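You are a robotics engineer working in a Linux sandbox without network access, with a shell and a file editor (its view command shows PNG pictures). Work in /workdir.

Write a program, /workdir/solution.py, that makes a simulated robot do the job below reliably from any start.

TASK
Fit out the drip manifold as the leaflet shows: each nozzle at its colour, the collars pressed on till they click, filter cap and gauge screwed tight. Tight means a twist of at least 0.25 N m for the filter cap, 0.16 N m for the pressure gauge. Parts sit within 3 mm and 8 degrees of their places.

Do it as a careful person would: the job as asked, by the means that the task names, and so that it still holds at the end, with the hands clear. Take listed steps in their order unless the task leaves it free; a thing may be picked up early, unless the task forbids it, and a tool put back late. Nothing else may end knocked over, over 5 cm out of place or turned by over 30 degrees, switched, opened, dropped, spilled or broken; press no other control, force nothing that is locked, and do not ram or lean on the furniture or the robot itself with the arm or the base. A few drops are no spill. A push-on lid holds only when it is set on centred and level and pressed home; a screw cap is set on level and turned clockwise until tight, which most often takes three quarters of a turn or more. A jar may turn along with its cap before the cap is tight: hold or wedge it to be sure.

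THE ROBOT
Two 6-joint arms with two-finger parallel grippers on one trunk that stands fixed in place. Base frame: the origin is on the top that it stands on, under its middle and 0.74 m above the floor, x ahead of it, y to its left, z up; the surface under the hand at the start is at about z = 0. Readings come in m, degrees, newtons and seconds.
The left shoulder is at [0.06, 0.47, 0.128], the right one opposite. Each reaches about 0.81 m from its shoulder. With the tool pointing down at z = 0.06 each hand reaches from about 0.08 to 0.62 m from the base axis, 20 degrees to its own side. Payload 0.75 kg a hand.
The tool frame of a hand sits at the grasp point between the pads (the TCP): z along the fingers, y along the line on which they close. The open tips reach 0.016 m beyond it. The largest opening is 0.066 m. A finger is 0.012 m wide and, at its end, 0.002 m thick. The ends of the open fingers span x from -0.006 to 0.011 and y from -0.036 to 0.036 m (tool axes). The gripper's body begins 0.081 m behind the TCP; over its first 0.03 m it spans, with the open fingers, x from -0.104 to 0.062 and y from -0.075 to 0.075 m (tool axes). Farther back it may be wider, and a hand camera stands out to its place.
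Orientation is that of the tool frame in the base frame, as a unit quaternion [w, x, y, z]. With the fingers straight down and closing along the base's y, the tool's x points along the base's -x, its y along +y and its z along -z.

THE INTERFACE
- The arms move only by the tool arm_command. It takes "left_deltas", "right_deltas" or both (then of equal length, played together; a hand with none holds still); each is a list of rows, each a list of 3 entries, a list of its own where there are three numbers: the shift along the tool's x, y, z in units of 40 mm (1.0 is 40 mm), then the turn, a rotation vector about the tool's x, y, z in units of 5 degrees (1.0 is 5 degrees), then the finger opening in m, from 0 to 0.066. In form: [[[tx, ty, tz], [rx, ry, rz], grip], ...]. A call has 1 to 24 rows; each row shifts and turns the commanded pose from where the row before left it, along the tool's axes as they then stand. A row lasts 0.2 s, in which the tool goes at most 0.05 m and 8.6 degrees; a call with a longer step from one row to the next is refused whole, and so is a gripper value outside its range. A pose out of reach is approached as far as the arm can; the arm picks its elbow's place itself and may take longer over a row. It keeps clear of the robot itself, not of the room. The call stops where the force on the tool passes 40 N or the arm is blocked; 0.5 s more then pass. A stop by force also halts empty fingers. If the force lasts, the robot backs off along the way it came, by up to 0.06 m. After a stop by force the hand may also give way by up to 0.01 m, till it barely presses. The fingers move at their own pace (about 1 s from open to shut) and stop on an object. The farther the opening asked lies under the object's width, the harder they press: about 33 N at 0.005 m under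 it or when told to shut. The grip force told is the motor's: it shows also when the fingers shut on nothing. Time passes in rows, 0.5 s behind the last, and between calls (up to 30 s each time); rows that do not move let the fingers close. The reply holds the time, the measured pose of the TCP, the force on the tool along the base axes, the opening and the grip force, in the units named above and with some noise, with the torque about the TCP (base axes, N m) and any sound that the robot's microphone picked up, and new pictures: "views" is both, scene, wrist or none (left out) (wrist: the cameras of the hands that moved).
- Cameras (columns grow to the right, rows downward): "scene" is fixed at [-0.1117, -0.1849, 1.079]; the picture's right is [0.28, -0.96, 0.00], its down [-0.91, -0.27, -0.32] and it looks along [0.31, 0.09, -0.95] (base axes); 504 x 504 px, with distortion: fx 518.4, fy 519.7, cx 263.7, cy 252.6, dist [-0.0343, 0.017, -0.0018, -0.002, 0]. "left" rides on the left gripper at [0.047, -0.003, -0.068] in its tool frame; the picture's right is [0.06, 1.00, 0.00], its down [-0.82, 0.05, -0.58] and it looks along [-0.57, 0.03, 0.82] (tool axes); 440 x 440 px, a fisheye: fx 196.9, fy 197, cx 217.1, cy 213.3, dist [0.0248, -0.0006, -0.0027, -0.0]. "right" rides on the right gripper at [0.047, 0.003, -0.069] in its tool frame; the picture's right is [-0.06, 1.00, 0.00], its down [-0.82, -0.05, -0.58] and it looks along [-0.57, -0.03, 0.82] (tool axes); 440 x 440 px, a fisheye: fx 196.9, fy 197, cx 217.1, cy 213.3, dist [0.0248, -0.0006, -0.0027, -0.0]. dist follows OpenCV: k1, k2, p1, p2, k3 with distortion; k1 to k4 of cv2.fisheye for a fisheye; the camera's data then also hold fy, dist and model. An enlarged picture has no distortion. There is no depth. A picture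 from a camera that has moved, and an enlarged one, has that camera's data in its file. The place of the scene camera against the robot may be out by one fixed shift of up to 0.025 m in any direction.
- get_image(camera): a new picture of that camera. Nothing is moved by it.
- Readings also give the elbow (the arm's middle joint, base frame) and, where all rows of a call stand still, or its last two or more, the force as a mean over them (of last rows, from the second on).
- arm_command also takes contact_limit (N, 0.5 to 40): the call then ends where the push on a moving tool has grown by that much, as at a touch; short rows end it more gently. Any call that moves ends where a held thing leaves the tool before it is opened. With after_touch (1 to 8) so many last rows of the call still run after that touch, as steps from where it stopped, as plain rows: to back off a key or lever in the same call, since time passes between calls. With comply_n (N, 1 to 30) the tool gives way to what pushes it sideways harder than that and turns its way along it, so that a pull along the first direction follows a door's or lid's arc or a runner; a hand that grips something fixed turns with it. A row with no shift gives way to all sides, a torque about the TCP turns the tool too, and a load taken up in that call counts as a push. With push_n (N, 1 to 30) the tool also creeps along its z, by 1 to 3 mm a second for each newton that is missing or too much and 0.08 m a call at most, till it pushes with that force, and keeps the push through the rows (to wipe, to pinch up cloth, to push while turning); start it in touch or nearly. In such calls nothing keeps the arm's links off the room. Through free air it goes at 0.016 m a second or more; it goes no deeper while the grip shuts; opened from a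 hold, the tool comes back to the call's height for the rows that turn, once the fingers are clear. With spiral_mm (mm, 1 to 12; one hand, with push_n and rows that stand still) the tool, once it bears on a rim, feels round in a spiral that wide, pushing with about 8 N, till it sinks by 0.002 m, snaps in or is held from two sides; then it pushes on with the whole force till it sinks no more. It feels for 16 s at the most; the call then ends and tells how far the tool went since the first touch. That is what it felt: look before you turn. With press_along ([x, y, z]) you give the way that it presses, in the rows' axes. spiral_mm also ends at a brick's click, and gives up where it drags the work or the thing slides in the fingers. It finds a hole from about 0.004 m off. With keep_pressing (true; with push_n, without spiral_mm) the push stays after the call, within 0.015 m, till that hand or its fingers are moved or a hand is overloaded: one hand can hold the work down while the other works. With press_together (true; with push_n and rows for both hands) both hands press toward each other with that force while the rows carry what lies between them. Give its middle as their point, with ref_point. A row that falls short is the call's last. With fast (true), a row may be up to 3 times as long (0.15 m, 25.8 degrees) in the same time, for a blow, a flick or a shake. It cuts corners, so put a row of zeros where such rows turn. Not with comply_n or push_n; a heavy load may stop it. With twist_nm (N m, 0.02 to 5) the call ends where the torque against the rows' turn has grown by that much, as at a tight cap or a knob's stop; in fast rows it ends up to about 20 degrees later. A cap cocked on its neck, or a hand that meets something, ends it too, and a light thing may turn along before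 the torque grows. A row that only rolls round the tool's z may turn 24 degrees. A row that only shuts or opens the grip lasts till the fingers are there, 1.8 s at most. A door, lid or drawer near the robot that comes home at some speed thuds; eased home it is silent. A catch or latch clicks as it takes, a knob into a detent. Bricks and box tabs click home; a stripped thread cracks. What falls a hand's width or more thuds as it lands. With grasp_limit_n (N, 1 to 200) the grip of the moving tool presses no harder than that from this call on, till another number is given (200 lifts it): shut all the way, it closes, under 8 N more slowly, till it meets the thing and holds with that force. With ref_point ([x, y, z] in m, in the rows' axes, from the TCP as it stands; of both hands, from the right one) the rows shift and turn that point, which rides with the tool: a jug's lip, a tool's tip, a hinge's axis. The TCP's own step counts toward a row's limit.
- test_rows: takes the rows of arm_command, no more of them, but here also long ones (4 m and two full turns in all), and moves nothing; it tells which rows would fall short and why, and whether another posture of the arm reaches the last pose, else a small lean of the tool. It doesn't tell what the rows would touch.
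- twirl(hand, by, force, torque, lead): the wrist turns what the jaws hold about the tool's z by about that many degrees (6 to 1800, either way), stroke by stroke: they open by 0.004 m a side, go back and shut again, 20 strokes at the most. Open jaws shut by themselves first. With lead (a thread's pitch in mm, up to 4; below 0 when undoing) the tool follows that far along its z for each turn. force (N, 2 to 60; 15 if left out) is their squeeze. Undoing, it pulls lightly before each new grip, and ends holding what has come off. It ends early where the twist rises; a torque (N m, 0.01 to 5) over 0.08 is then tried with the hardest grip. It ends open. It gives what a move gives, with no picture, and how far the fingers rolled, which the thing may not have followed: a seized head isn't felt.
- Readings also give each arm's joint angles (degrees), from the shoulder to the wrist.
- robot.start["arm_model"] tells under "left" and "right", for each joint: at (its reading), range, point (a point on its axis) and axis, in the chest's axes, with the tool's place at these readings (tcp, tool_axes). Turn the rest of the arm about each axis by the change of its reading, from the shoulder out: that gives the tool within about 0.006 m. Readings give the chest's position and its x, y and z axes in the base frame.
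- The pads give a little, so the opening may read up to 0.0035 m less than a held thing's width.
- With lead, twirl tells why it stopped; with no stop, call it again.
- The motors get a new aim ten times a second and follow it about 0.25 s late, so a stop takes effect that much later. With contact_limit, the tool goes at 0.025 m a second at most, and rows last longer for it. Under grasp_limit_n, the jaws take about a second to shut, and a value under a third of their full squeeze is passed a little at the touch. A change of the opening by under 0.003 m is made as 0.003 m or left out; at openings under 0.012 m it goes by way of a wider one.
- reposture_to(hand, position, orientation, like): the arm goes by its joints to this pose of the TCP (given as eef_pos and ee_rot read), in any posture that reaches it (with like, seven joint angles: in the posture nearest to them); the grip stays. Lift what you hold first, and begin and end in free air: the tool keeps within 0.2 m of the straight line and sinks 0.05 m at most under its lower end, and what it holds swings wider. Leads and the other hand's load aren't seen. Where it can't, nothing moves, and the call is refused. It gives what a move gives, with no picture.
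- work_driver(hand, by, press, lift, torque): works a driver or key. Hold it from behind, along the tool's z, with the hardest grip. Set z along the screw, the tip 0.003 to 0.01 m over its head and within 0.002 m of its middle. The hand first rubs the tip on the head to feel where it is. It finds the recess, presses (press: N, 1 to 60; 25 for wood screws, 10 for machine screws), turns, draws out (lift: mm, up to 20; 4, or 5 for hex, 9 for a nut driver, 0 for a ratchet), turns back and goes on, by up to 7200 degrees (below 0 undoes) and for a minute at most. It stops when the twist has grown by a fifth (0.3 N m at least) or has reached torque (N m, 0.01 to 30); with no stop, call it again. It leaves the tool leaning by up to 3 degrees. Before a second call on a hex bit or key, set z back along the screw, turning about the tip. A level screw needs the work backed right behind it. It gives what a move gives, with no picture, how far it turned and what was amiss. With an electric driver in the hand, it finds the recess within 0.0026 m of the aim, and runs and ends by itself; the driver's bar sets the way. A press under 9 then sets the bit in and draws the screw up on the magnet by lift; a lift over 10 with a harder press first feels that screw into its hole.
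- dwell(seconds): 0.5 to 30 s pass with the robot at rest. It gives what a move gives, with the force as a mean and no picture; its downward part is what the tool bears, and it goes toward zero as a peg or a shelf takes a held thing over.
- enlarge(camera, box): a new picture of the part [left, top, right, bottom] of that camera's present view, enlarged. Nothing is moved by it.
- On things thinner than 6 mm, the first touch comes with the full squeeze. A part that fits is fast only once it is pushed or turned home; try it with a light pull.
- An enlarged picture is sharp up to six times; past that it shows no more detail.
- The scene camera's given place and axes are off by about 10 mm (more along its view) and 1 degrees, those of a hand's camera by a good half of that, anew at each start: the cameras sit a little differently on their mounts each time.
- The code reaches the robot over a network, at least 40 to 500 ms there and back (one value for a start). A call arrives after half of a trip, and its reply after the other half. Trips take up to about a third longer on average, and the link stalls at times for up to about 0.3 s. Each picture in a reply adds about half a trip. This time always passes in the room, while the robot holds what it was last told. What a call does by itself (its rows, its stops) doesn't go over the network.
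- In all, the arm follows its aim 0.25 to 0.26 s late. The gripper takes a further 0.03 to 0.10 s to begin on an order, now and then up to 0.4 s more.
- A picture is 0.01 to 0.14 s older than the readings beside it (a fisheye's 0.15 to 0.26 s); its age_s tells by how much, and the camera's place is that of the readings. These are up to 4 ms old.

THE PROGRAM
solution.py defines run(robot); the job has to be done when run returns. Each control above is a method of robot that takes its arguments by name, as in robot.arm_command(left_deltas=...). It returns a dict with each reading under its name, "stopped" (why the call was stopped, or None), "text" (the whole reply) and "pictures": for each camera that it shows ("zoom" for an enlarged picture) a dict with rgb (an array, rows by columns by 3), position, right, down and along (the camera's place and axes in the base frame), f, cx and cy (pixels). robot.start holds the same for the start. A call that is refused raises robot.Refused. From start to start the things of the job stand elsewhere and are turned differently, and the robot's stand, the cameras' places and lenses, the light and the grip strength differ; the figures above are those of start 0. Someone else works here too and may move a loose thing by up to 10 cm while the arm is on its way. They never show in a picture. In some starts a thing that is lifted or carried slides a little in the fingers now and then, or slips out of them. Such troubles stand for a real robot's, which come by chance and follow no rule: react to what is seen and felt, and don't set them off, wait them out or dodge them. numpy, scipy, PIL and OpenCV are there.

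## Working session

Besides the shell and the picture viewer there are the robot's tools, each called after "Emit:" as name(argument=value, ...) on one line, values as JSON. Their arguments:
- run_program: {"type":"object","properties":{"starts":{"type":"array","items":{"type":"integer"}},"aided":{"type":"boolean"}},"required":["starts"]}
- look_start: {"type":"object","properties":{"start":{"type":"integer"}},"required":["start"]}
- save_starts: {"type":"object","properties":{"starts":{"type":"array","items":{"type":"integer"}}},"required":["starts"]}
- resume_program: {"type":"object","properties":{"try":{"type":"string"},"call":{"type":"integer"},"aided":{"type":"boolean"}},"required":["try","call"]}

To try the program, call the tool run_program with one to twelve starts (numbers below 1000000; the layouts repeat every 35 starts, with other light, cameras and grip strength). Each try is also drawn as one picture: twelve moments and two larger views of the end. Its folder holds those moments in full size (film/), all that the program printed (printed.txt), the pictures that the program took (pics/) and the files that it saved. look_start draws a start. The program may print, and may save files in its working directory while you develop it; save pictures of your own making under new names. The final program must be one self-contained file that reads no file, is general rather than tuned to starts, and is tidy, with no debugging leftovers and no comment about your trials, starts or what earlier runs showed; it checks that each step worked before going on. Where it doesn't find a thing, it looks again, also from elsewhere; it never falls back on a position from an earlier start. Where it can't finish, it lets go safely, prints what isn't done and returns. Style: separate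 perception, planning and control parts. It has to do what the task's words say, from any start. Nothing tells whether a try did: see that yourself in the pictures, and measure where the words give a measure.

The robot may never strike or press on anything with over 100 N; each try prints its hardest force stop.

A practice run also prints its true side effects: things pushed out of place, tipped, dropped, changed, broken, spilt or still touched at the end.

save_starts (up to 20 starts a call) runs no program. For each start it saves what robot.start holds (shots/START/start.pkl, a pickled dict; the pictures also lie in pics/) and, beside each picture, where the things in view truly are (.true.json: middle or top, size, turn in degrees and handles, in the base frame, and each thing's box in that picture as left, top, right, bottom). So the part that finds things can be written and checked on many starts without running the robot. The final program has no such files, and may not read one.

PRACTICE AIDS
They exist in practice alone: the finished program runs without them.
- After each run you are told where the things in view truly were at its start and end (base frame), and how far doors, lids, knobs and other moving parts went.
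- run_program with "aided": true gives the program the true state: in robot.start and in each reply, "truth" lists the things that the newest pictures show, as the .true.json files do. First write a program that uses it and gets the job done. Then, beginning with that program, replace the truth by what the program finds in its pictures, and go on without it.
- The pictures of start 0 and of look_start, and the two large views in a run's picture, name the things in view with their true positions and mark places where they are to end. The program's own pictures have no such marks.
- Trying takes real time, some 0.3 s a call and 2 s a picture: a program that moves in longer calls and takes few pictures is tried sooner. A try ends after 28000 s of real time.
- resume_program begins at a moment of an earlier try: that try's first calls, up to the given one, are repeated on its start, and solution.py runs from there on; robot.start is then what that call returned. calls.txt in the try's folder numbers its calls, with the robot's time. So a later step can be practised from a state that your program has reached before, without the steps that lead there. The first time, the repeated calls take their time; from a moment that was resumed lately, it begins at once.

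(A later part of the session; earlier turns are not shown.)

View /workdir/v/a.png

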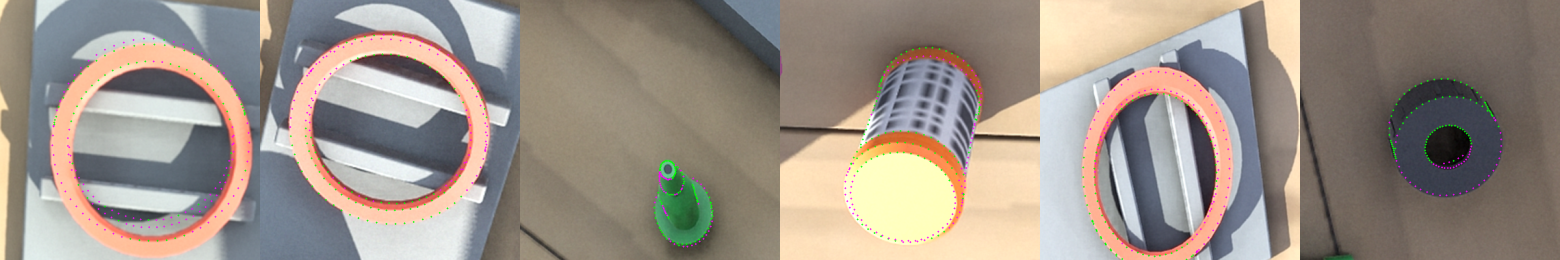

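```bash
cd /workdir && ls && wc -l src/*.py && cat mk.sh && cat src/a_geom.py src/b_vision.py
```

```text
__pycache__
mk.sh
pics
runs
shots
solution.py
src
start0
tools
v
   77 src/a_geom.py
  302 src/b_vision.py
   79 src/c_kin.py
   32 src/cam.py
  148 src/d_models.py
   34 src/dev.py
  133 src/e_calib.py
  117 src/e_parts.py
   34 src/explib.py
  113 src/f_grasp.py
  153 src/f_plan.py
  215 src/g_servo.py
  100 src/h_job.py
   57 src/x_do.py
   13 src/x_ring.py
   22 src/x_run.py
   17 src/x_tq.py
 1646 total
#!/bin/bash
# usage: mk.sh [extra files] -> solution.py
cd /workdir/src; cat $(ls a_geom.py b_vision.py c_kin.py d_models.py e_calib.py e_parts.py f_plan.py f_grasp.py g_servo.py h_job.py i_steps.py 2>/dev/null) "$@" > ../solution.py; python -m py_compile ../solution.py
import copy

import cv2
import numpy as np
from scipy.optimize import least_squares
from scipy.spatial.transform import Rotation

MM = 1e-3
DEG = np.pi / 180
UP = np.array([0.0, 0.0, 1.0])


# ----------------------------------------------------------------------------
# Geometry
# ----------------------------------------------------------------------------

def unit(v):
    v = np.asarray(v, float)
    return v / (np.linalg.norm(v, axis=-1, keepdims=True) + 1e-12)


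def turn(vector):
    """Rotation matrix of a rotation vector."""
    return cv2.Rodrigues(np.asarray(vector, float))[0]


def turn_vector(matrix):
    return Rotation.from_matrix(matrix).as_rotvec()


def turn_between(a, b):
    """The shortest rotation that takes direction a to direction b."""
    axis = np.cross(unit(a), unit(b))
    if np.linalg.norm(axis) < 1e-9:
        axis = np.cross(a, [0.3, 0.5, 0.8])
    return turn(unit(axis) * angle_between(a, b))


def angle_between(a, b):
    return float(np.arccos(np.clip(unit(a) @ unit(b), -1, 1)))


class Pose:
    """A rigid frame: origin p and axes R (as columns)."""

    def __init__(self, p=(0, 0, 0), R=np.eye(3)):
        self.p = np.array(p, float)
        self.R = np.array(R, float)

    def __matmul__(self, other):
        return Pose(self.p + self.R @ other.p, self.R @ other.R)

    def __call__(self, points):
        return np.asarray(points, float) @ self.R.T + self.p

    @property
    def inv(self):
        return Pose(-self.R.T @ self.p, self.R.T)

    @property
    def axis(self):
        return self.R[:, 2]

    def shifted(self, by):
        return Pose(self.p + by, self.R)

    def nudged(self, step):
        """Shifted by step[:3] and turned about its origin by step[3:], both in the outer axes."""
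        return Pose(self.p + step[:3], turn(step[3:]) @ self.R)

    def step_to(self, other):
        return np.r_[other.p - self.p, turn_vector(other.R @ self.R.T)]


def pose_along(p, axis):
    return Pose(p, turn_between(UP, axis))


# ----------------------------------------------------------------------------
# Perception: cameras, shapes and the fitting of shapes to pictures
# ----------------------------------------------------------------------------

class View:
    """One picture with its lens; pose is the camera's frame."""

    def __init__(self, picture):
        u, _, vt = np.linalg.svd(np.array([picture["right"], picture["down"], picture["along"]], float).T)
        self.pose = Pose(picture["position"], u @ vt)
        self.rgb = np.asarray(picture["rgb"])
        self.focal = np.array([picture["f"], picture.get("fy", picture["f"])], float)
        self.centre = np.array([picture["cx"], picture["cy"]], float)
        self.model = picture.get("model")
        self.k = np.array(picture.get("dist", [0] * 5), float)
        self.smooth = cv2.GaussianBlur(self.rgb.astype(np.float32), (0, 0), 0.7)
        self.hsv = cv2.cvtColor(self.smooth / 255, cv2.COLOR_RGB2HSV)
        self.hidden = np.zeros(self.rgb.shape[:2], bool)
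        self.told = self.joints = self.tool = self.gap = None       # the state of the hand that carried the camera
        self._grain = {}

    def forget(self):
        """Drops what was worked out with the present mask."""
        self._grain = {}

    def pixels(self, points):
        """Pixels of points that are given in the camera's frame."""
        x, y, z = np.moveaxis(np.asarray(points, float), -1, 0)
        k = self.k
        if self.model == "fisheye":
            r = np.hypot(x, y) + 1e-12
            t = np.arctan2(r, z)
            scale = t * self._bend(t * t) / r
            a, b = x * scale, y * scale
        else:
            z = np.maximum(z, 1e-3)
            a, b = x / z, y / z
            if self.model:
                r2 = np.minimum(a * a + b * b, 2.0)
                scale = 1 + r2 * (k[0] + r2 * (k[1] + r2 * k[4]))
                a, b = (a * scale + 2 * k[2] * a * b + k[3] * (r2 + 2 * a * a),
                        b * scale + k[2] * (r2 + 2 * b * b) + 2 * k[3] * a * b)
        return np.stack([a, b], -1) * self.focal + self.centre

    def _bend(self, t2):
        k = self.k
        return 1 + t2 * (k[0] + t2 * (k[1] + t2 * (k[2] + t2 * k[3])))

    def rays(self, pixels):
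        """Unit directions, in the camera's frame, of pixels."""
        flat = (np.asarray(pixels, float) - self.centre) / self.focal
        if self.model == "fisheye":
            r = np.linalg.norm(flat, axis=-1, keepdims=True) + 1e-12
            t = r
            for _ in range(6):
                t = r / self._bend(t * t)
            return np.concatenate([flat * np.sin(t) / r, np.cos(t)], -1)
        ray = np.concatenate([flat, np.ones_like(flat[..., :1])], -1)
        for _ in range(5 if self.model else 0):
            ray[..., :2] += flat - (self.pixels(ray) - self.centre) / self.focal
        return unit(ray)

    def project(self, points):
        return self.pixels(self.pose.inv(points))

    def at_height(self, pixels, height):
        """Where the rays of pixels meet a level plane; those that never do end far away."""
        rays = self.rays(pixels) @ self.pose.R.T
        return self.pose.p + rays * (height - self.pose.p[2]) / np.minimum(rays[..., 2:], -0.02)

    def scale_at(self, point):
        """Pixels a metre, across the line of sight, at a point."""
        ahead = self.pose.inv(point)
        across = turn_between(UP, ahead).T[:2] * 1e-4
        return np.sqrt(abs(np.linalg.det(self.pixels(ahead + across) - self.pixels(ahead)))) / 1e-4

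    def placed(self, pose):
        """The same picture with its camera at another pose."""
        other = copy.copy(self)
        other.pose = pose
        return other

    def shows(self, pixels, border=3):
        """Which pixels lie in the picture and are not behind the fingers."""
        height, width = self.hidden.shape
        u, v = pixels[..., 0], pixels[..., 1]
        inside = (u >= border) & (v >= border) & (u < width - border) & (v < height - border)
        if self.model == "fisheye":
            inside &= np.linalg.norm(pixels - self.centre, axis=-1) < 0.5 * width
        return inside & ~self.hidden[np.clip(v, 0, height - 1).astype(int), np.clip(u, 0, width - 1).astype(int)]

    def colours(self, pixels):
        flat = np.asarray(pixels, np.float32).reshape(-1, pixels.shape[-2], 2)
        found = cv2.remap(self.smooth, flat[..., 0], flat[..., 1], cv2.INTER_LINEAR, borderMode=cv2.BORDER_REPLICATE)
        return found.reshape(pixels.shape[:-1] + (3,))

    def grain(self, blur):
        """Cosine and sine of twice the edges' direction, fading out where there is no edge."""
        if blur not in self._grain:
            level = cv2.GaussianBlur(self.smooth.mean(-1), (0, 0), 3) + 25
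            gx = cv2.Sobel(self.smooth, cv2.CV_32F, 1, 0) / 8
            gy = cv2.Sobel(self.smooth, cv2.CV_32F, 0, 1) / 8
            xx, xy, yy = (gx * gx).sum(-1), (gx * gy).sum(-1), (gy * gy).sum(-1)
            norm = xx + yy + (0.045 * level) ** 2
            field = np.dstack([(xx - yy) / norm, 2 * xy / norm]) * ~self.hidden[..., None]
            self._grain[blur] = cv2.GaussianBlur(field.astype(np.float32), (0, 0), blur)
        return self._grain[blur]


class Lathe:
    """A solid of revolution. Its profile, (radius, height) in mm, runs upward on the outside."""

    def __init__(self, profile, rims=None, walls=None, pose=Pose(), around=48):
        self.profile = np.array(profile, float) * MM
        self.pose = pose
        count = len(self.profile)
        rises = np.diff(self.profile[:, 1]) > 0
        self.rims = [i for i in range(count) if self.profile[i, 0] > 0] if rims is None else rims
        self.walls = [i for i in range(count - 1) if rises[i]] if walls is None else walls
        self.shares = [(np.arange(n) + 0.5) / n for n in
                       (int(np.clip(np.ptp(self.profile[i:i + 2, 1]) / (1.5 * MM), 1, 16)) for i in self.walls)]
        angles = (np.arange(around) + 0.5) * 2 * np.pi / around
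        self.circle = np.c_[np.cos(angles), np.sin(angles), 0 * angles]

    def edges(self, eye):
        """Points and tangents of the rims and of the outline seen from eye, and which of them exist."""
        eye = self.pose.inv(eye)
        points = [self.circle * self.profile[i, 0] + UP * self.profile[i, 1] for i in self.rims]
        tangents = [np.cross(UP, self.circle)] * len(self.rims)
        exists = [np.ones(len(self.circle), bool)] * len(self.rims)
        for i, share in zip(self.walls, self.shares):
            (r0, z0), (r1, z1) = self.profile[i:i + 2]
            cosine = (r0 - (r1 - r0) / (z1 - z0) * (z0 - eye[2])) / (np.hypot(eye[0], eye[1]) + 1e-9)
            for side in (-1, 1):
                angle = np.arctan2(eye[1], eye[0]) + side * np.arccos(np.clip(cosine, -1, 1))
                out = np.array([np.cos(angle), np.sin(angle), 0])
                along = out * (r1 - r0) + UP * (z1 - z0)
                points.append(out * r0 + UP * z0 + share[:, None] * along)
                tangents.append(np.tile(unit(along), (len(share), 1)))
                exists.append(np.full(len(share), abs(cosine) < 1))
        if not points:
            return np.zeros((0, 3)), np.zeros((0, 3)), np.zeros(0, bool)
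        return self.pose(np.vstack(points)), np.vstack(tangents) @ self.pose.R.T, np.concatenate(exists)

    def hides(self, eye, points, slack=0.4 * MM):
        """Which points lie behind this solid."""
        start = self.pose.inv(points)
        way = self.pose.inv(eye) - start
        length = np.linalg.norm(way, axis=1, keepdims=True)
        way = way / length
        (r0, z0), (r1, z1) = self.profile[:-1].T, self.profile[1:].T
        r0, r1 = r0 - 0.02 * MM, r1 - 0.02 * MM
        flat = np.abs(z1 - z0) < 1e-9
        pz, wz = start[:, 2:], way[:, 2:] + 1e-12
        a = (way[:, :2] ** 2).sum(1, keepdims=True)
        b = (way[:, :2] * start[:, :2]).sum(1, keepdims=True)
        c = (start[:, :2] ** 2).sum(1, keepdims=True)
        t = (z0 - pz) / wz
        radius = np.sqrt(np.abs(a * t * t + 2 * b * t + c))
        hit = flat & (t > slack) & (t < length) & (radius >= np.minimum(r0, r1)) & (radius <= np.maximum(r0, r1))
        slope = (r1 - r0) / np.where(flat, 1, z1 - z0)
        base, rate = r0 + slope * (pz - z0), slope * wz
        qa, qb, qc = a - rate ** 2 + 1e-12, b - base * rate, c - base ** 2
        square = qb * qb - qa * qc
        for side in (-1, 1):
            t = (-qb + side * np.sqrt(np.abs(square))) / qa
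            z = pz + t * wz
            hit |= (~flat & (square > 0) & (t > slack) & (t < length)
                    & (z >= np.minimum(z0, z1)) & (z <= np.maximum(z0, z1)))
        return hit.any(1)


class Lines:
    """Straight edges, each a pair of points in mm."""

    def __init__(self, pairs, spacing=3.0):
        points, tangents = [], []
        for a, b in np.array(pairs, float):
            count = max(2, int(round(np.linalg.norm(b - a) / spacing)))
            points.append((a + (np.arange(count)[:, None] + 0.5) / count * (b - a)) * MM)
            tangents.append(np.tile(unit(b - a), (count, 1)))
        self.points, self.tangents = np.vstack(points), np.vstack(tangents)

    def edges(self, eye):
        return self.points, self.tangents, np.ones(len(self.points), bool)

    def hides(self, eye, points):
        return np.zeros(len(points), bool)


class Shape:
    """A rigid thing made of Lathe and Lines pieces."""

    def __init__(self, *pieces):
        self.pieces = pieces

    def edges(self, eye):
        return [np.concatenate(part) for part in zip(*(piece.edges(eye) for piece in self.pieces))]

    def hides(self, eye, points):
        return np.any([piece.hides(eye, points) for piece in self.pieces], 0)


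class Outline:
    """The edges of a shape that a view shows; pose is the shape's frame in the camera's."""

    def __init__(self, view, shape, pose, blockers=()):
        eye = pose.inv.p
        points, tangents, keep = shape.edges(eye)
        ahead = pose(points)
        keep = keep & view.shows(view.pixels(ahead)) & (ahead[:, 2] > 0.01)
        keep[keep] = ~shape.hides(eye, points[keep])
        for other, place in blockers:
            keep[keep] = ~other.hides(place.inv.p, place.inv(ahead[keep]))
        self.keep, self.points = keep, points[keep]
        self.pixels = view.pixels(ahead[keep])
        along = unit(view.pixels(pose(self.points + 1e-4 * tangents[keep])) - self.pixels)
        self.normals = along[:, ::-1] * [1, -1]


def edge_offsets(view, outline, reach):
    """For each outline point: how far along its normal the picture's edge lies, and how clear that edge is."""
    steps = np.arange(-np.ceil(reach) - 2, np.ceil(reach) + 2.1, 0.5)
    line = outline.pixels[:, None] + steps[None, :, None] * outline.normals[:, None]
    side = outline.normals[:, None, ::-1] * [1.2, -1.2]
    left, middle, right = view.colours(line + side), view.colours(line), view.colours(line - side)
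    colour = (left + middle + right) / 3
    level = colour.mean(-1)[:, 1:-1] + 25
    across = np.linalg.norm(colour[:, 2:] - colour[:, :-2], axis=-1)
    lengthwise = np.linalg.norm(left - right, axis=-1)[:, 1:-1] / 2.4
    before, here, after = across[:, :-2], across[:, 1:-1], across[:, 2:]
    strength = (np.maximum(across - 1.5 * lengthwise, 0) / level)[:, 1:-1]
    at = steps[2:-2]
    merit = (np.sqrt(np.minimum(strength, 0.25)) * np.exp(-0.5 * (at / (0.6 * reach)) ** 2)
             * ((here > before) & (here >= after)) * view.shows(line[:, 2:-2], 1))
    best = (np.arange(len(merit)), merit.argmax(1))
    fine = 0.25 * (after[best] - before[best]) / (2 * here[best] - before[best] - after[best] + 1e-6)
    clear = np.clip((strength[best] - 0.008) / 0.035, 0, 1) * (merit[best] > 0)
    return at[best[1]] + np.clip(fine, -0.5, 0.5), clear


def best_shift(view, outline, reach, blur=1.5, sigma=None):
    """The shift of an outline, in pixels, that lays it best on the picture's edges, and its score."""
    reach = int(np.ceil(reach))
    field = cv2.copyMakeBorder(view.grain(blur), reach, reach, reach, reach, cv2.BORDER_CONSTANT)
    spots = np.round(outline.pixels).astype(int)
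    low, high = spots.min(0), spots.max(0)
    stamp = np.zeros((high[1] - low[1] + 1, high[0] - low[0] + 1, 2), np.float32)
    nx, ny = outline.normals.T
    np.add.at(stamp, (spots[:, 1] - low[1], spots[:, 0] - low[0]), np.c_[nx * nx - ny * ny, 2 * nx * ny])
    window = field[low[1]:high[1] + 2 * reach + 1, low[0]:high[0] + 2 * reach + 1]
    score = cv2.matchTemplate(window, stamp, cv2.TM_CCORR) / len(spots)
    grid = np.arange(-reach, reach + 1.0)
    favour = np.exp(-0.5 * (grid[:, None] ** 2 + grid ** 2) / (sigma or 2 * reach) ** 2)
    row, column = np.unravel_index((score * favour).argmax(), score.shape)
    return np.array([grid[column], grid[row]]), float(score[row, column])


class Fit:
    """A fitted pose, its covariance (shift, turn), and the share of the outline that found an edge."""

    def __init__(self, pose, covariance, support, count):
        self.pose, self.covariance, self.support, self.count = pose, covariance, support, count


def fit_shape(views, shape, start, information, reaches=(8, 5, 3, 2, 1.5), blockers=(), prior=None):
    """Fits a shape's pose to the edges in some views; blockers are (shape, pose) pairs that may hide it."""
    pose, prior, normal, support, count = start, prior or start, information, 0.0, 0
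    for reach in reaches:
        found = []
        for view in views:
            back = view.pose.inv
            outline = Outline(view, shape, back @ pose, [(other, back @ place) for other, place in blockers])
            if len(outline.points) > 5:
                offset, clear = edge_offsets(view, outline, reach)
                found.append((view, back, outline, outline.pixels + offset[:, None] * outline.normals, clear))
        if not found:
            return Fit(pose, np.linalg.inv(information), 0.0, 0)
        for _ in range(3):
            slopes, misses = [], []
            for view, back, outline, target, _ in found:
                points = pose(outline.points)
                pixels = view.pixels(back(points))
                push = np.stack([((view.pixels(back(points + 1e-5 * e)) - pixels) * outline.normals).sum(1) / 1e-5
                                 for e in np.eye(3)], 1)
                slopes.append(np.c_[push, np.cross(points - pose.p, push)])
                misses.append(((target - pixels) * outline.normals).sum(1))
            slope, miss = np.vstack(slopes), np.concatenate(misses)
            clear = np.concatenate([item[-1] for item in found])
            scale = max(0.3 * reach, 0.45)
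            weight = clear / (1 + (miss / scale) ** 2) ** 2 / (scale ** 2 * max(4.0, len(miss) / 40))
            normal = slope.T @ (weight[:, None] * slope) + information
            pose = pose.nudged(np.linalg.solve(normal, slope.T @ (weight * miss) + information @ pose.step_to(prior)))
        support, count = float(np.mean((np.abs(miss) < 0.9) * np.minimum(2 * clear, 1))), len(miss)
    return Fit(pose, np.linalg.inv(normal), support, count)


def spread(shift, tilt):
    """Information matrix of a pose from its standard deviations, one or three for each part."""
    return np.diag(1 / np.r_[np.broadcast_to(shift, 3), np.broadcast_to(tilt, 3)] ** 2)
```

```bash
cd /workdir && cat src/c_kin.py src/d_models.py
```

```text
# ----------------------------------------------------------------------------
# The robot's build
# ----------------------------------------------------------------------------

OPEN = 0.066
TIP = 0.0164                    # the fingertips, beyond the TCP
UPPER_ARM = np.array([0.0596, 0.0, 0.3])
FOREARM, HAND = 0.3, 0.2
FLANGE = np.array([[0.0, 0, 1], [0, 1, 0], [-1, 0, 0]])
JOINT_LOW = np.array([-170, -100, 6, -150, 14, -170]) * DEG
JOINT_HIGH = np.array([170, 66, 170, 150, 120, 170]) * DEG


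def about(axis, angle):
    c, s = np.cos(angle), np.sin(angle)
    return np.array({"x": [[1, 0, 0], [0, c, -s], [0, s, c]],
                     "y": [[c, 0, s], [0, 1, 0], [-s, 0, c]],
                     "z": [[c, -s, 0], [s, c, 0], [0, 0, 1]]}[axis], float)


def tool_axes(yaw, lean=0.0, roll=0.0):
    """Fingers down and closing along y, then turned by yaw; with a lean they point away from the camera's side."""
    return about("z", yaw) @ np.diag([-1.0, 1, -1]) @ about("y", -lean) @ about("x", roll)


class Linkage:
    """The kinematics of one arm, in its six moving joints."""

    def __init__(self, side, start):
        self.sign = 1 if side == "right" else -1
        self.shoulder = np.array(start["chest position"]).round(3) + start["arm_model"][side]["point"][1]

    def frames(self, q):
        """The tool's pose, and a point on each joint's axis with that axis."""
        waist = about("z", self.sign * q[0])
        upper = waist @ about("y", q[1])
        elbow = self.shoulder + upper @ UPPER_ARM
        fore = upper @ about("y", q[2] - np.pi / 2)
        wrist = elbow + FOREARM * fore[:, 0]
        rolled = fore @ about("x", self.sign * q[3])
        hand = rolled @ about("y", q[4]) @ about("x", self.sign * q[5])
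        points = np.array([self.shoulder, self.shoulder, elbow, wrist, wrist, wrist])
        axes = np.array([self.sign * UP, waist[:, 1], waist[:, 1], self.sign * fore[:, 0], rolled[:, 1],
                         self.sign * hand[:, 0]])
        return Pose(wrist + HAND * hand[:, 0], hand @ FLANGE), points, axes

    def forward(self, q):
        return self.frames(q)[0]

    def jacobian(self, q):
        tool, points, axes = self.frames(q)
        return np.vstack([np.cross(axes, tool.p - points).T, axes.T])

    def inverse(self, tool):
        """The elbow-up joint angles of a tool pose, or None where it is out of reach."""
        x, y, z = tool.p - HAND * tool.axis - self.shoulder
        reach, upper = np.linalg.norm([x, y, z]), np.linalg.norm(UPPER_ARM)
        inner = (upper ** 2 + FOREARM ** 2 - reach ** 2) / (2 * upper * FOREARM)
        if abs(inner) > 0.995:
            return None
        kink = np.arctan2(UPPER_ARM[0], UPPER_ARM[2])
        lift = np.arctan2(np.hypot(x, y), z) - np.arccos((upper ** 2 + reach ** 2 - FOREARM ** 2) / (2 * upper * reach))
        waist, shoulder, elbow = np.arctan2(y, x), lift - kink, np.pi - np.arccos(inner) + kink
        rest = (about("z", waist) @ about("y", shoulder + elbow - np.pi / 2)).T @ tool.R @ FLANGE.T
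        return np.array([self.sign * waist, shoulder, elbow, self.sign * np.arctan2(rest[1, 0], -rest[2, 0]),
                         np.arccos(np.clip(rest[0, 0], -1, 1)), self.sign * np.arctan2(rest[0, 1], rest[0, 2])])

    def weight(self, q):
        """The torque, in N m, that the arm's own weight puts on each joint."""
        tool, points, axes = self.frames(q)
        masses = [(1, 0.8, 0.35 * points[1] + 0.65 * points[2]), (2, 0.35, 0.6 * points[2] + 0.4 * points[3]),
                  (3, 0.45, 0.15 * points[2] + 0.85 * points[3]), (5, 0.9, tool([-0.005, 0, -0.115]))]
        torque = np.zeros(6)
        for last, mass, centre in masses:
            arm = centre - points[:last + 1]
            torque[:last + 1] += 9.81 * mass * (arm[:, 0] * axes[:last + 1, 1] - arm[:, 1] * axes[:last + 1, 0])
        return torque



# ----------------------------------------------------------------------------
# What the things look like (sizes in mm)
# ----------------------------------------------------------------------------

def at(x=0.0, y=0.0, z=0.0):
    return Pose(np.array([x, y, z]) * MM)


# The manifold's frame lies on the table under its pipe, between outlets 3 and 4; y runs toward the filter.
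PLATE = 16.3
NOZZLE_COLOURS = ("red", "yellow", "green")
OUTLET_Y = 115.0 - 46.0 * np.arange(6)
STUD_Y, HOUSING_Y = 177.8, 254.4
LABEL_FIELDS = np.array([(-40.1, y, PLATE) for y in OUTLET_Y]) * MM

OUTLET_TOP, STUD_TOP, SHOULDER, NECK_TOP = 73.7, 76.2, 75.6, 92.3
OUTLETS = [Lathe([(11, 42), (11, 55.6), (14.5, 55.6), (14.5, 64.7), (11, 64.7), (11, OUTLET_TOP), (6.12, OUTLET_TOP),
                  (5.1, 72.7), (5.1, 52), (0, 52)], rims=[2, 3, 5, 6, 7], walls=[2, 4], pose=at(y=y), around=40)
           for y in OUTLET_Y]
STUD = Lathe([(11, 50), (11, 66.1), (4.95, 66.1), (4.95, 75), (4, STUD_TOP), (0, STUD_TOP)], rims=[1, 2, 4],
             walls=[0, 2], pose=at(y=STUD_Y))
HOUSING = Lathe([(23.8, PLATE), (23.8, 54.8), (26.7, 54.8), (26.7, SHOULDER), (20.8, SHOULDER), (20.8, NECK_TOP),
                 (16.95, NECK_TOP), (15.7, 91.1), (15.7, 54), (0, 54)], rims=[0, 2, 3, 5, 6, 7], walls=[0, 2, 4],
                pose=at(y=HOUSING_Y), around=64)
PIPE = Lathe([(0, -142), (16.4, -142), (16.4, 235), (0, 235)], rims=[], walls=[1],
             pose=Pose([0, 0, 35.7 * MM], about("x", -np.pi / 2)))


def manifold_shape():
    corners = [(-53.6, -164.8, PLATE), (53.6, -164.8, PLATE), (53.6, 305.1, PLATE), (-53.6, 305.1, PLATE)]
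    label = [((-27.7, -140.3, PLATE), (-27.7, 140.3, PLATE))]
    label += [((-53, y, PLATE), (-27.7, y, PLATE)) for y in (-140.3, 140.3)]
    for y in OUTLET_Y:
        label += [((x, y - 16, PLATE), (x, y + 16, PLATE)) for x in (-49.55, -30.7)]
        label += [((-46.5, y + end, PLATE), (-33.7, y + end, PLATE)) for end in (-18.75, 18.75)]
    return Shape(Lines(list(zip(corners, np.roll(corners, 1, 0))), 12), Lines(label, 3.5), *OUTLETS, STUD, HOUSING, PIPE)


MANIFOLD = manifold_shape()


def frame_lines(width, depth, z=0.0, spacing=6):
    corners = np.array([(-1, -1, 0), (1, -1, 0), (1, 1, 0), (-1, 1, 0)]) * [width / 2, depth / 2, 0] + [0, 0, z]
    return Lines(list(zip(corners, np.roll(corners, 1, 0))), spacing)


BLOCK_TOP = 16.0
BLOCK = Shape(frame_lines(122, 89, BLOCK_TOP, 4),
              *[Lathe([(5.3, BLOCK_TOP), (5.3, 3)], rims=[0], walls=[], pose=at(x, y), around=16)
                for x in (-41, 0, 41) for y in (-25, 25)])
LEAFLET_LEAN = Pose(R=about("y", 25 * DEG))         # its frame lies in the middle of its lower edge


def leaflet_shape(height):
    low, high = (LEAFLET_LEAN([[0, -212, z], [0, 212, z]]) for z in (0, height))
    return Shape(Lines([low, (low[0], high[0]), (low[1], high[1])], 5))


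class Kind:
    """A sort of part. Its frame lies in the middle of its foot, with z up its axis.

    bulk: cylinders (radius, low, high) that enclose it. tints: its colours. rests: the ways in which it comes to lie,
    each a tilt in degrees and the height of its middle. The fingertips take it at the height grip, aside of its axis,
    where it is width thick, with squeeze newtons.
    """

    def __init__(self, name, lathe, bulk, tints, rests, width, grip, squeeze, aside=0.0):
        self.name, self.shape, self.bulk, self.tints = name, Shape(lathe), bulk, tints
        self.rests = [(tilt * DEG, height * MM) for tilt, height in rests]
        self.width, self.grip, self.squeeze, self.aside = width * MM, grip * MM, squeeze, aside * MM
        self.radius, self.height = lathe.profile.max(0)
        self.middle = UP * self.height / 2
        self.size = np.hypot(self.radius, self.height / 2)
        self.skin = np.vstack([lathe.circle[::4] * r + UP * z for a, b in zip(lathe.profile, lathe.profile[1:])
                               for r, z in np.linspace(a, b, int(np.linalg.norm(b - a) / (3 * MM)) + 3)[1:-1]])

    def resting(self, middle, tilt, heading=0.0):
        axes = about("z", heading) @ about("y", tilt)
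        return Pose(middle - axes @ self.middle, axes)


SCREEN = Kind("filter screen",
              Lathe([(0, 0), (13.5, 0), (15.25, 2), (15.25, 8), (14.55, 8), (14.55, 54), (15.25, 54), (15.25, 60), (13.5, 62),
                     (0, 62)], rims=[1, 2, 3, 6, 7, 8], walls=[2, 4, 6]),
              [(15.5, 0, 62)], ["orange"], [(0, 31), (90, 15.2)], width=30, grip=48, squeeze=12)
RING = Kind("sealing ring",
            Lathe([(22.3, 0), (26.4, 0), (26.4, 5), (22.3, 5), (22.3, 0)], rims=[0, 1, 2, 3], walls=[1], around=64),
            [(27, 0, 5)], ["coral"], [(0, 18.5), (0, 2.5), (20, 14)], width=5, grip=0, squeeze=10, aside=23.9)
CAP = Kind("filter cap",
           Lathe([(0, 40), (22, 40), (22, 0), (26.7, 0), (26.7, 39.3), (25.7, 43.4), (15, 46.4), (0, 48)], rims=[2, 3, 5],
                 walls=[3, 4], around=64),
           [(27.5, 0, 48)], ["blue"], [(0, 24), (90, 27), (180, 24)], width=54, grip=24, squeeze=20)
GAUGE = Kind("pressure gauge",
             Lathe([(0, 9), (6.3, 9), (6.3, 0), (11, 0), (11, 18), (21, 18), (21, 33), (19.7, 34.2), (0, 34.2)],
                   rims=[2, 3, 5, 6, 7], walls=[3, 5], around=56),
             [(11, 0, 18), (21, 18, 34)], ["white", "grey"], [(0, 17), (0, 25), (62, 18), (90, 21), (180, 17)],
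             width=42, grip=21, squeeze=20)
NOZZLE = Kind("nozzle",
              Lathe([(0, 0), (3.6, 0), (4.85, 1.5), (4.85, 13), (10.5, 13), (10.5, 16), (6.05, 16), (6.05, 35), (2.9, 39.2),
                     (2.9, 44), (4, 44), (2.45, 52), (0, 52)], rims=[1, 4, 5, 10, 11], walls=[2, 4, 6, 7, 8, 10], around=40),
              [(5, 0, 13), (10.5, 13, 16), (6, 16, 37), (4, 37, 52)], NOZZLE_COLOURS, [(0, 27), (102, 8), (66, 15)],
              width=12, grip=19, squeeze=25)
COLLAR = Kind("lock collar",
              Lathe([(11.5, 0), (14.7, 0), (14.7, 16), (6.35, 16), (6.35, 13.2), (11.5, 13.2), (11.5, 0)],
                    rims=[0, 1, 2, 3], walls=[1]),
              [(15, 0, 16)], ["grey"], [(0, 8), (180, 8), (90, 14.7)], width=29.5, grip=5, squeeze=25)
KINDS = (RING, CAP, SCREEN, NOZZLE, COLLAR, GAUGE)


class Thing:
    """One part, and where it was last seen."""

    def __init__(self, kind, pose, colour=None):
        self.kind, self.pose, self.colour = kind, pose, colour

    @property
    def name(self):
        return f"{self.colour} {self.kind.name}" if self.kind is NOZZLE else self.kind.name

    @property
    def middle(self):
        return self.pose(self.kind.middle)

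    @property
    def tilt(self):
        return angle_between(self.pose.axis, UP)

# Cuts through a finger, in the tool's frame: z, least and most x, least and most y beyond half the gap.
FINGER = np.array([[16.5, -1.3, 8.7, 0, 1.7], [-17, -13.3, 15.3, 3.3, 16.7], [-45, -23.4, 21, 6.1, 25], [-58, -28, 24, 7.4, 26]])


def finger_points(gap, side, step=6.0):
    """Points on the skin of one finger."""
    points = []
    for z in np.linspace(FINGER[0, 0], FINGER[-1, 0], int(np.ptp(FINGER[:, 0]) / step) + 1):
        x0, x1, y0, y1 = (np.interp(-z, -FINGER[:, 0], column) for column in FINGER[:, 1:].T)
        points += [(x, side * (y + gap / 2 / MM), z) for y in (y0, y1) for x in np.linspace(x0, x1, int((x1 - x0) / 12) + 2)]
    return np.array(points) * MM


def fingers_shape(gap):
    half, sides = gap / 2 / MM, (-1, 1)
    tips = [((8.66, s * half, 16.6), (-1.32, s * half, 16.6)) for s in sides]
    inner = [((-1.32, s * half, 16.6), (-16.92, s * (half + 4.3), -27)) for s in sides]
    outer = [((8.66, s * (half + 1.68), 16.6), (15.34, s * (half + 16.72), -17)) for s in sides]
    return Shape(Lines(tips, 0.8), Lines(inner, 2.2), Lines(outer, 1.6))
```

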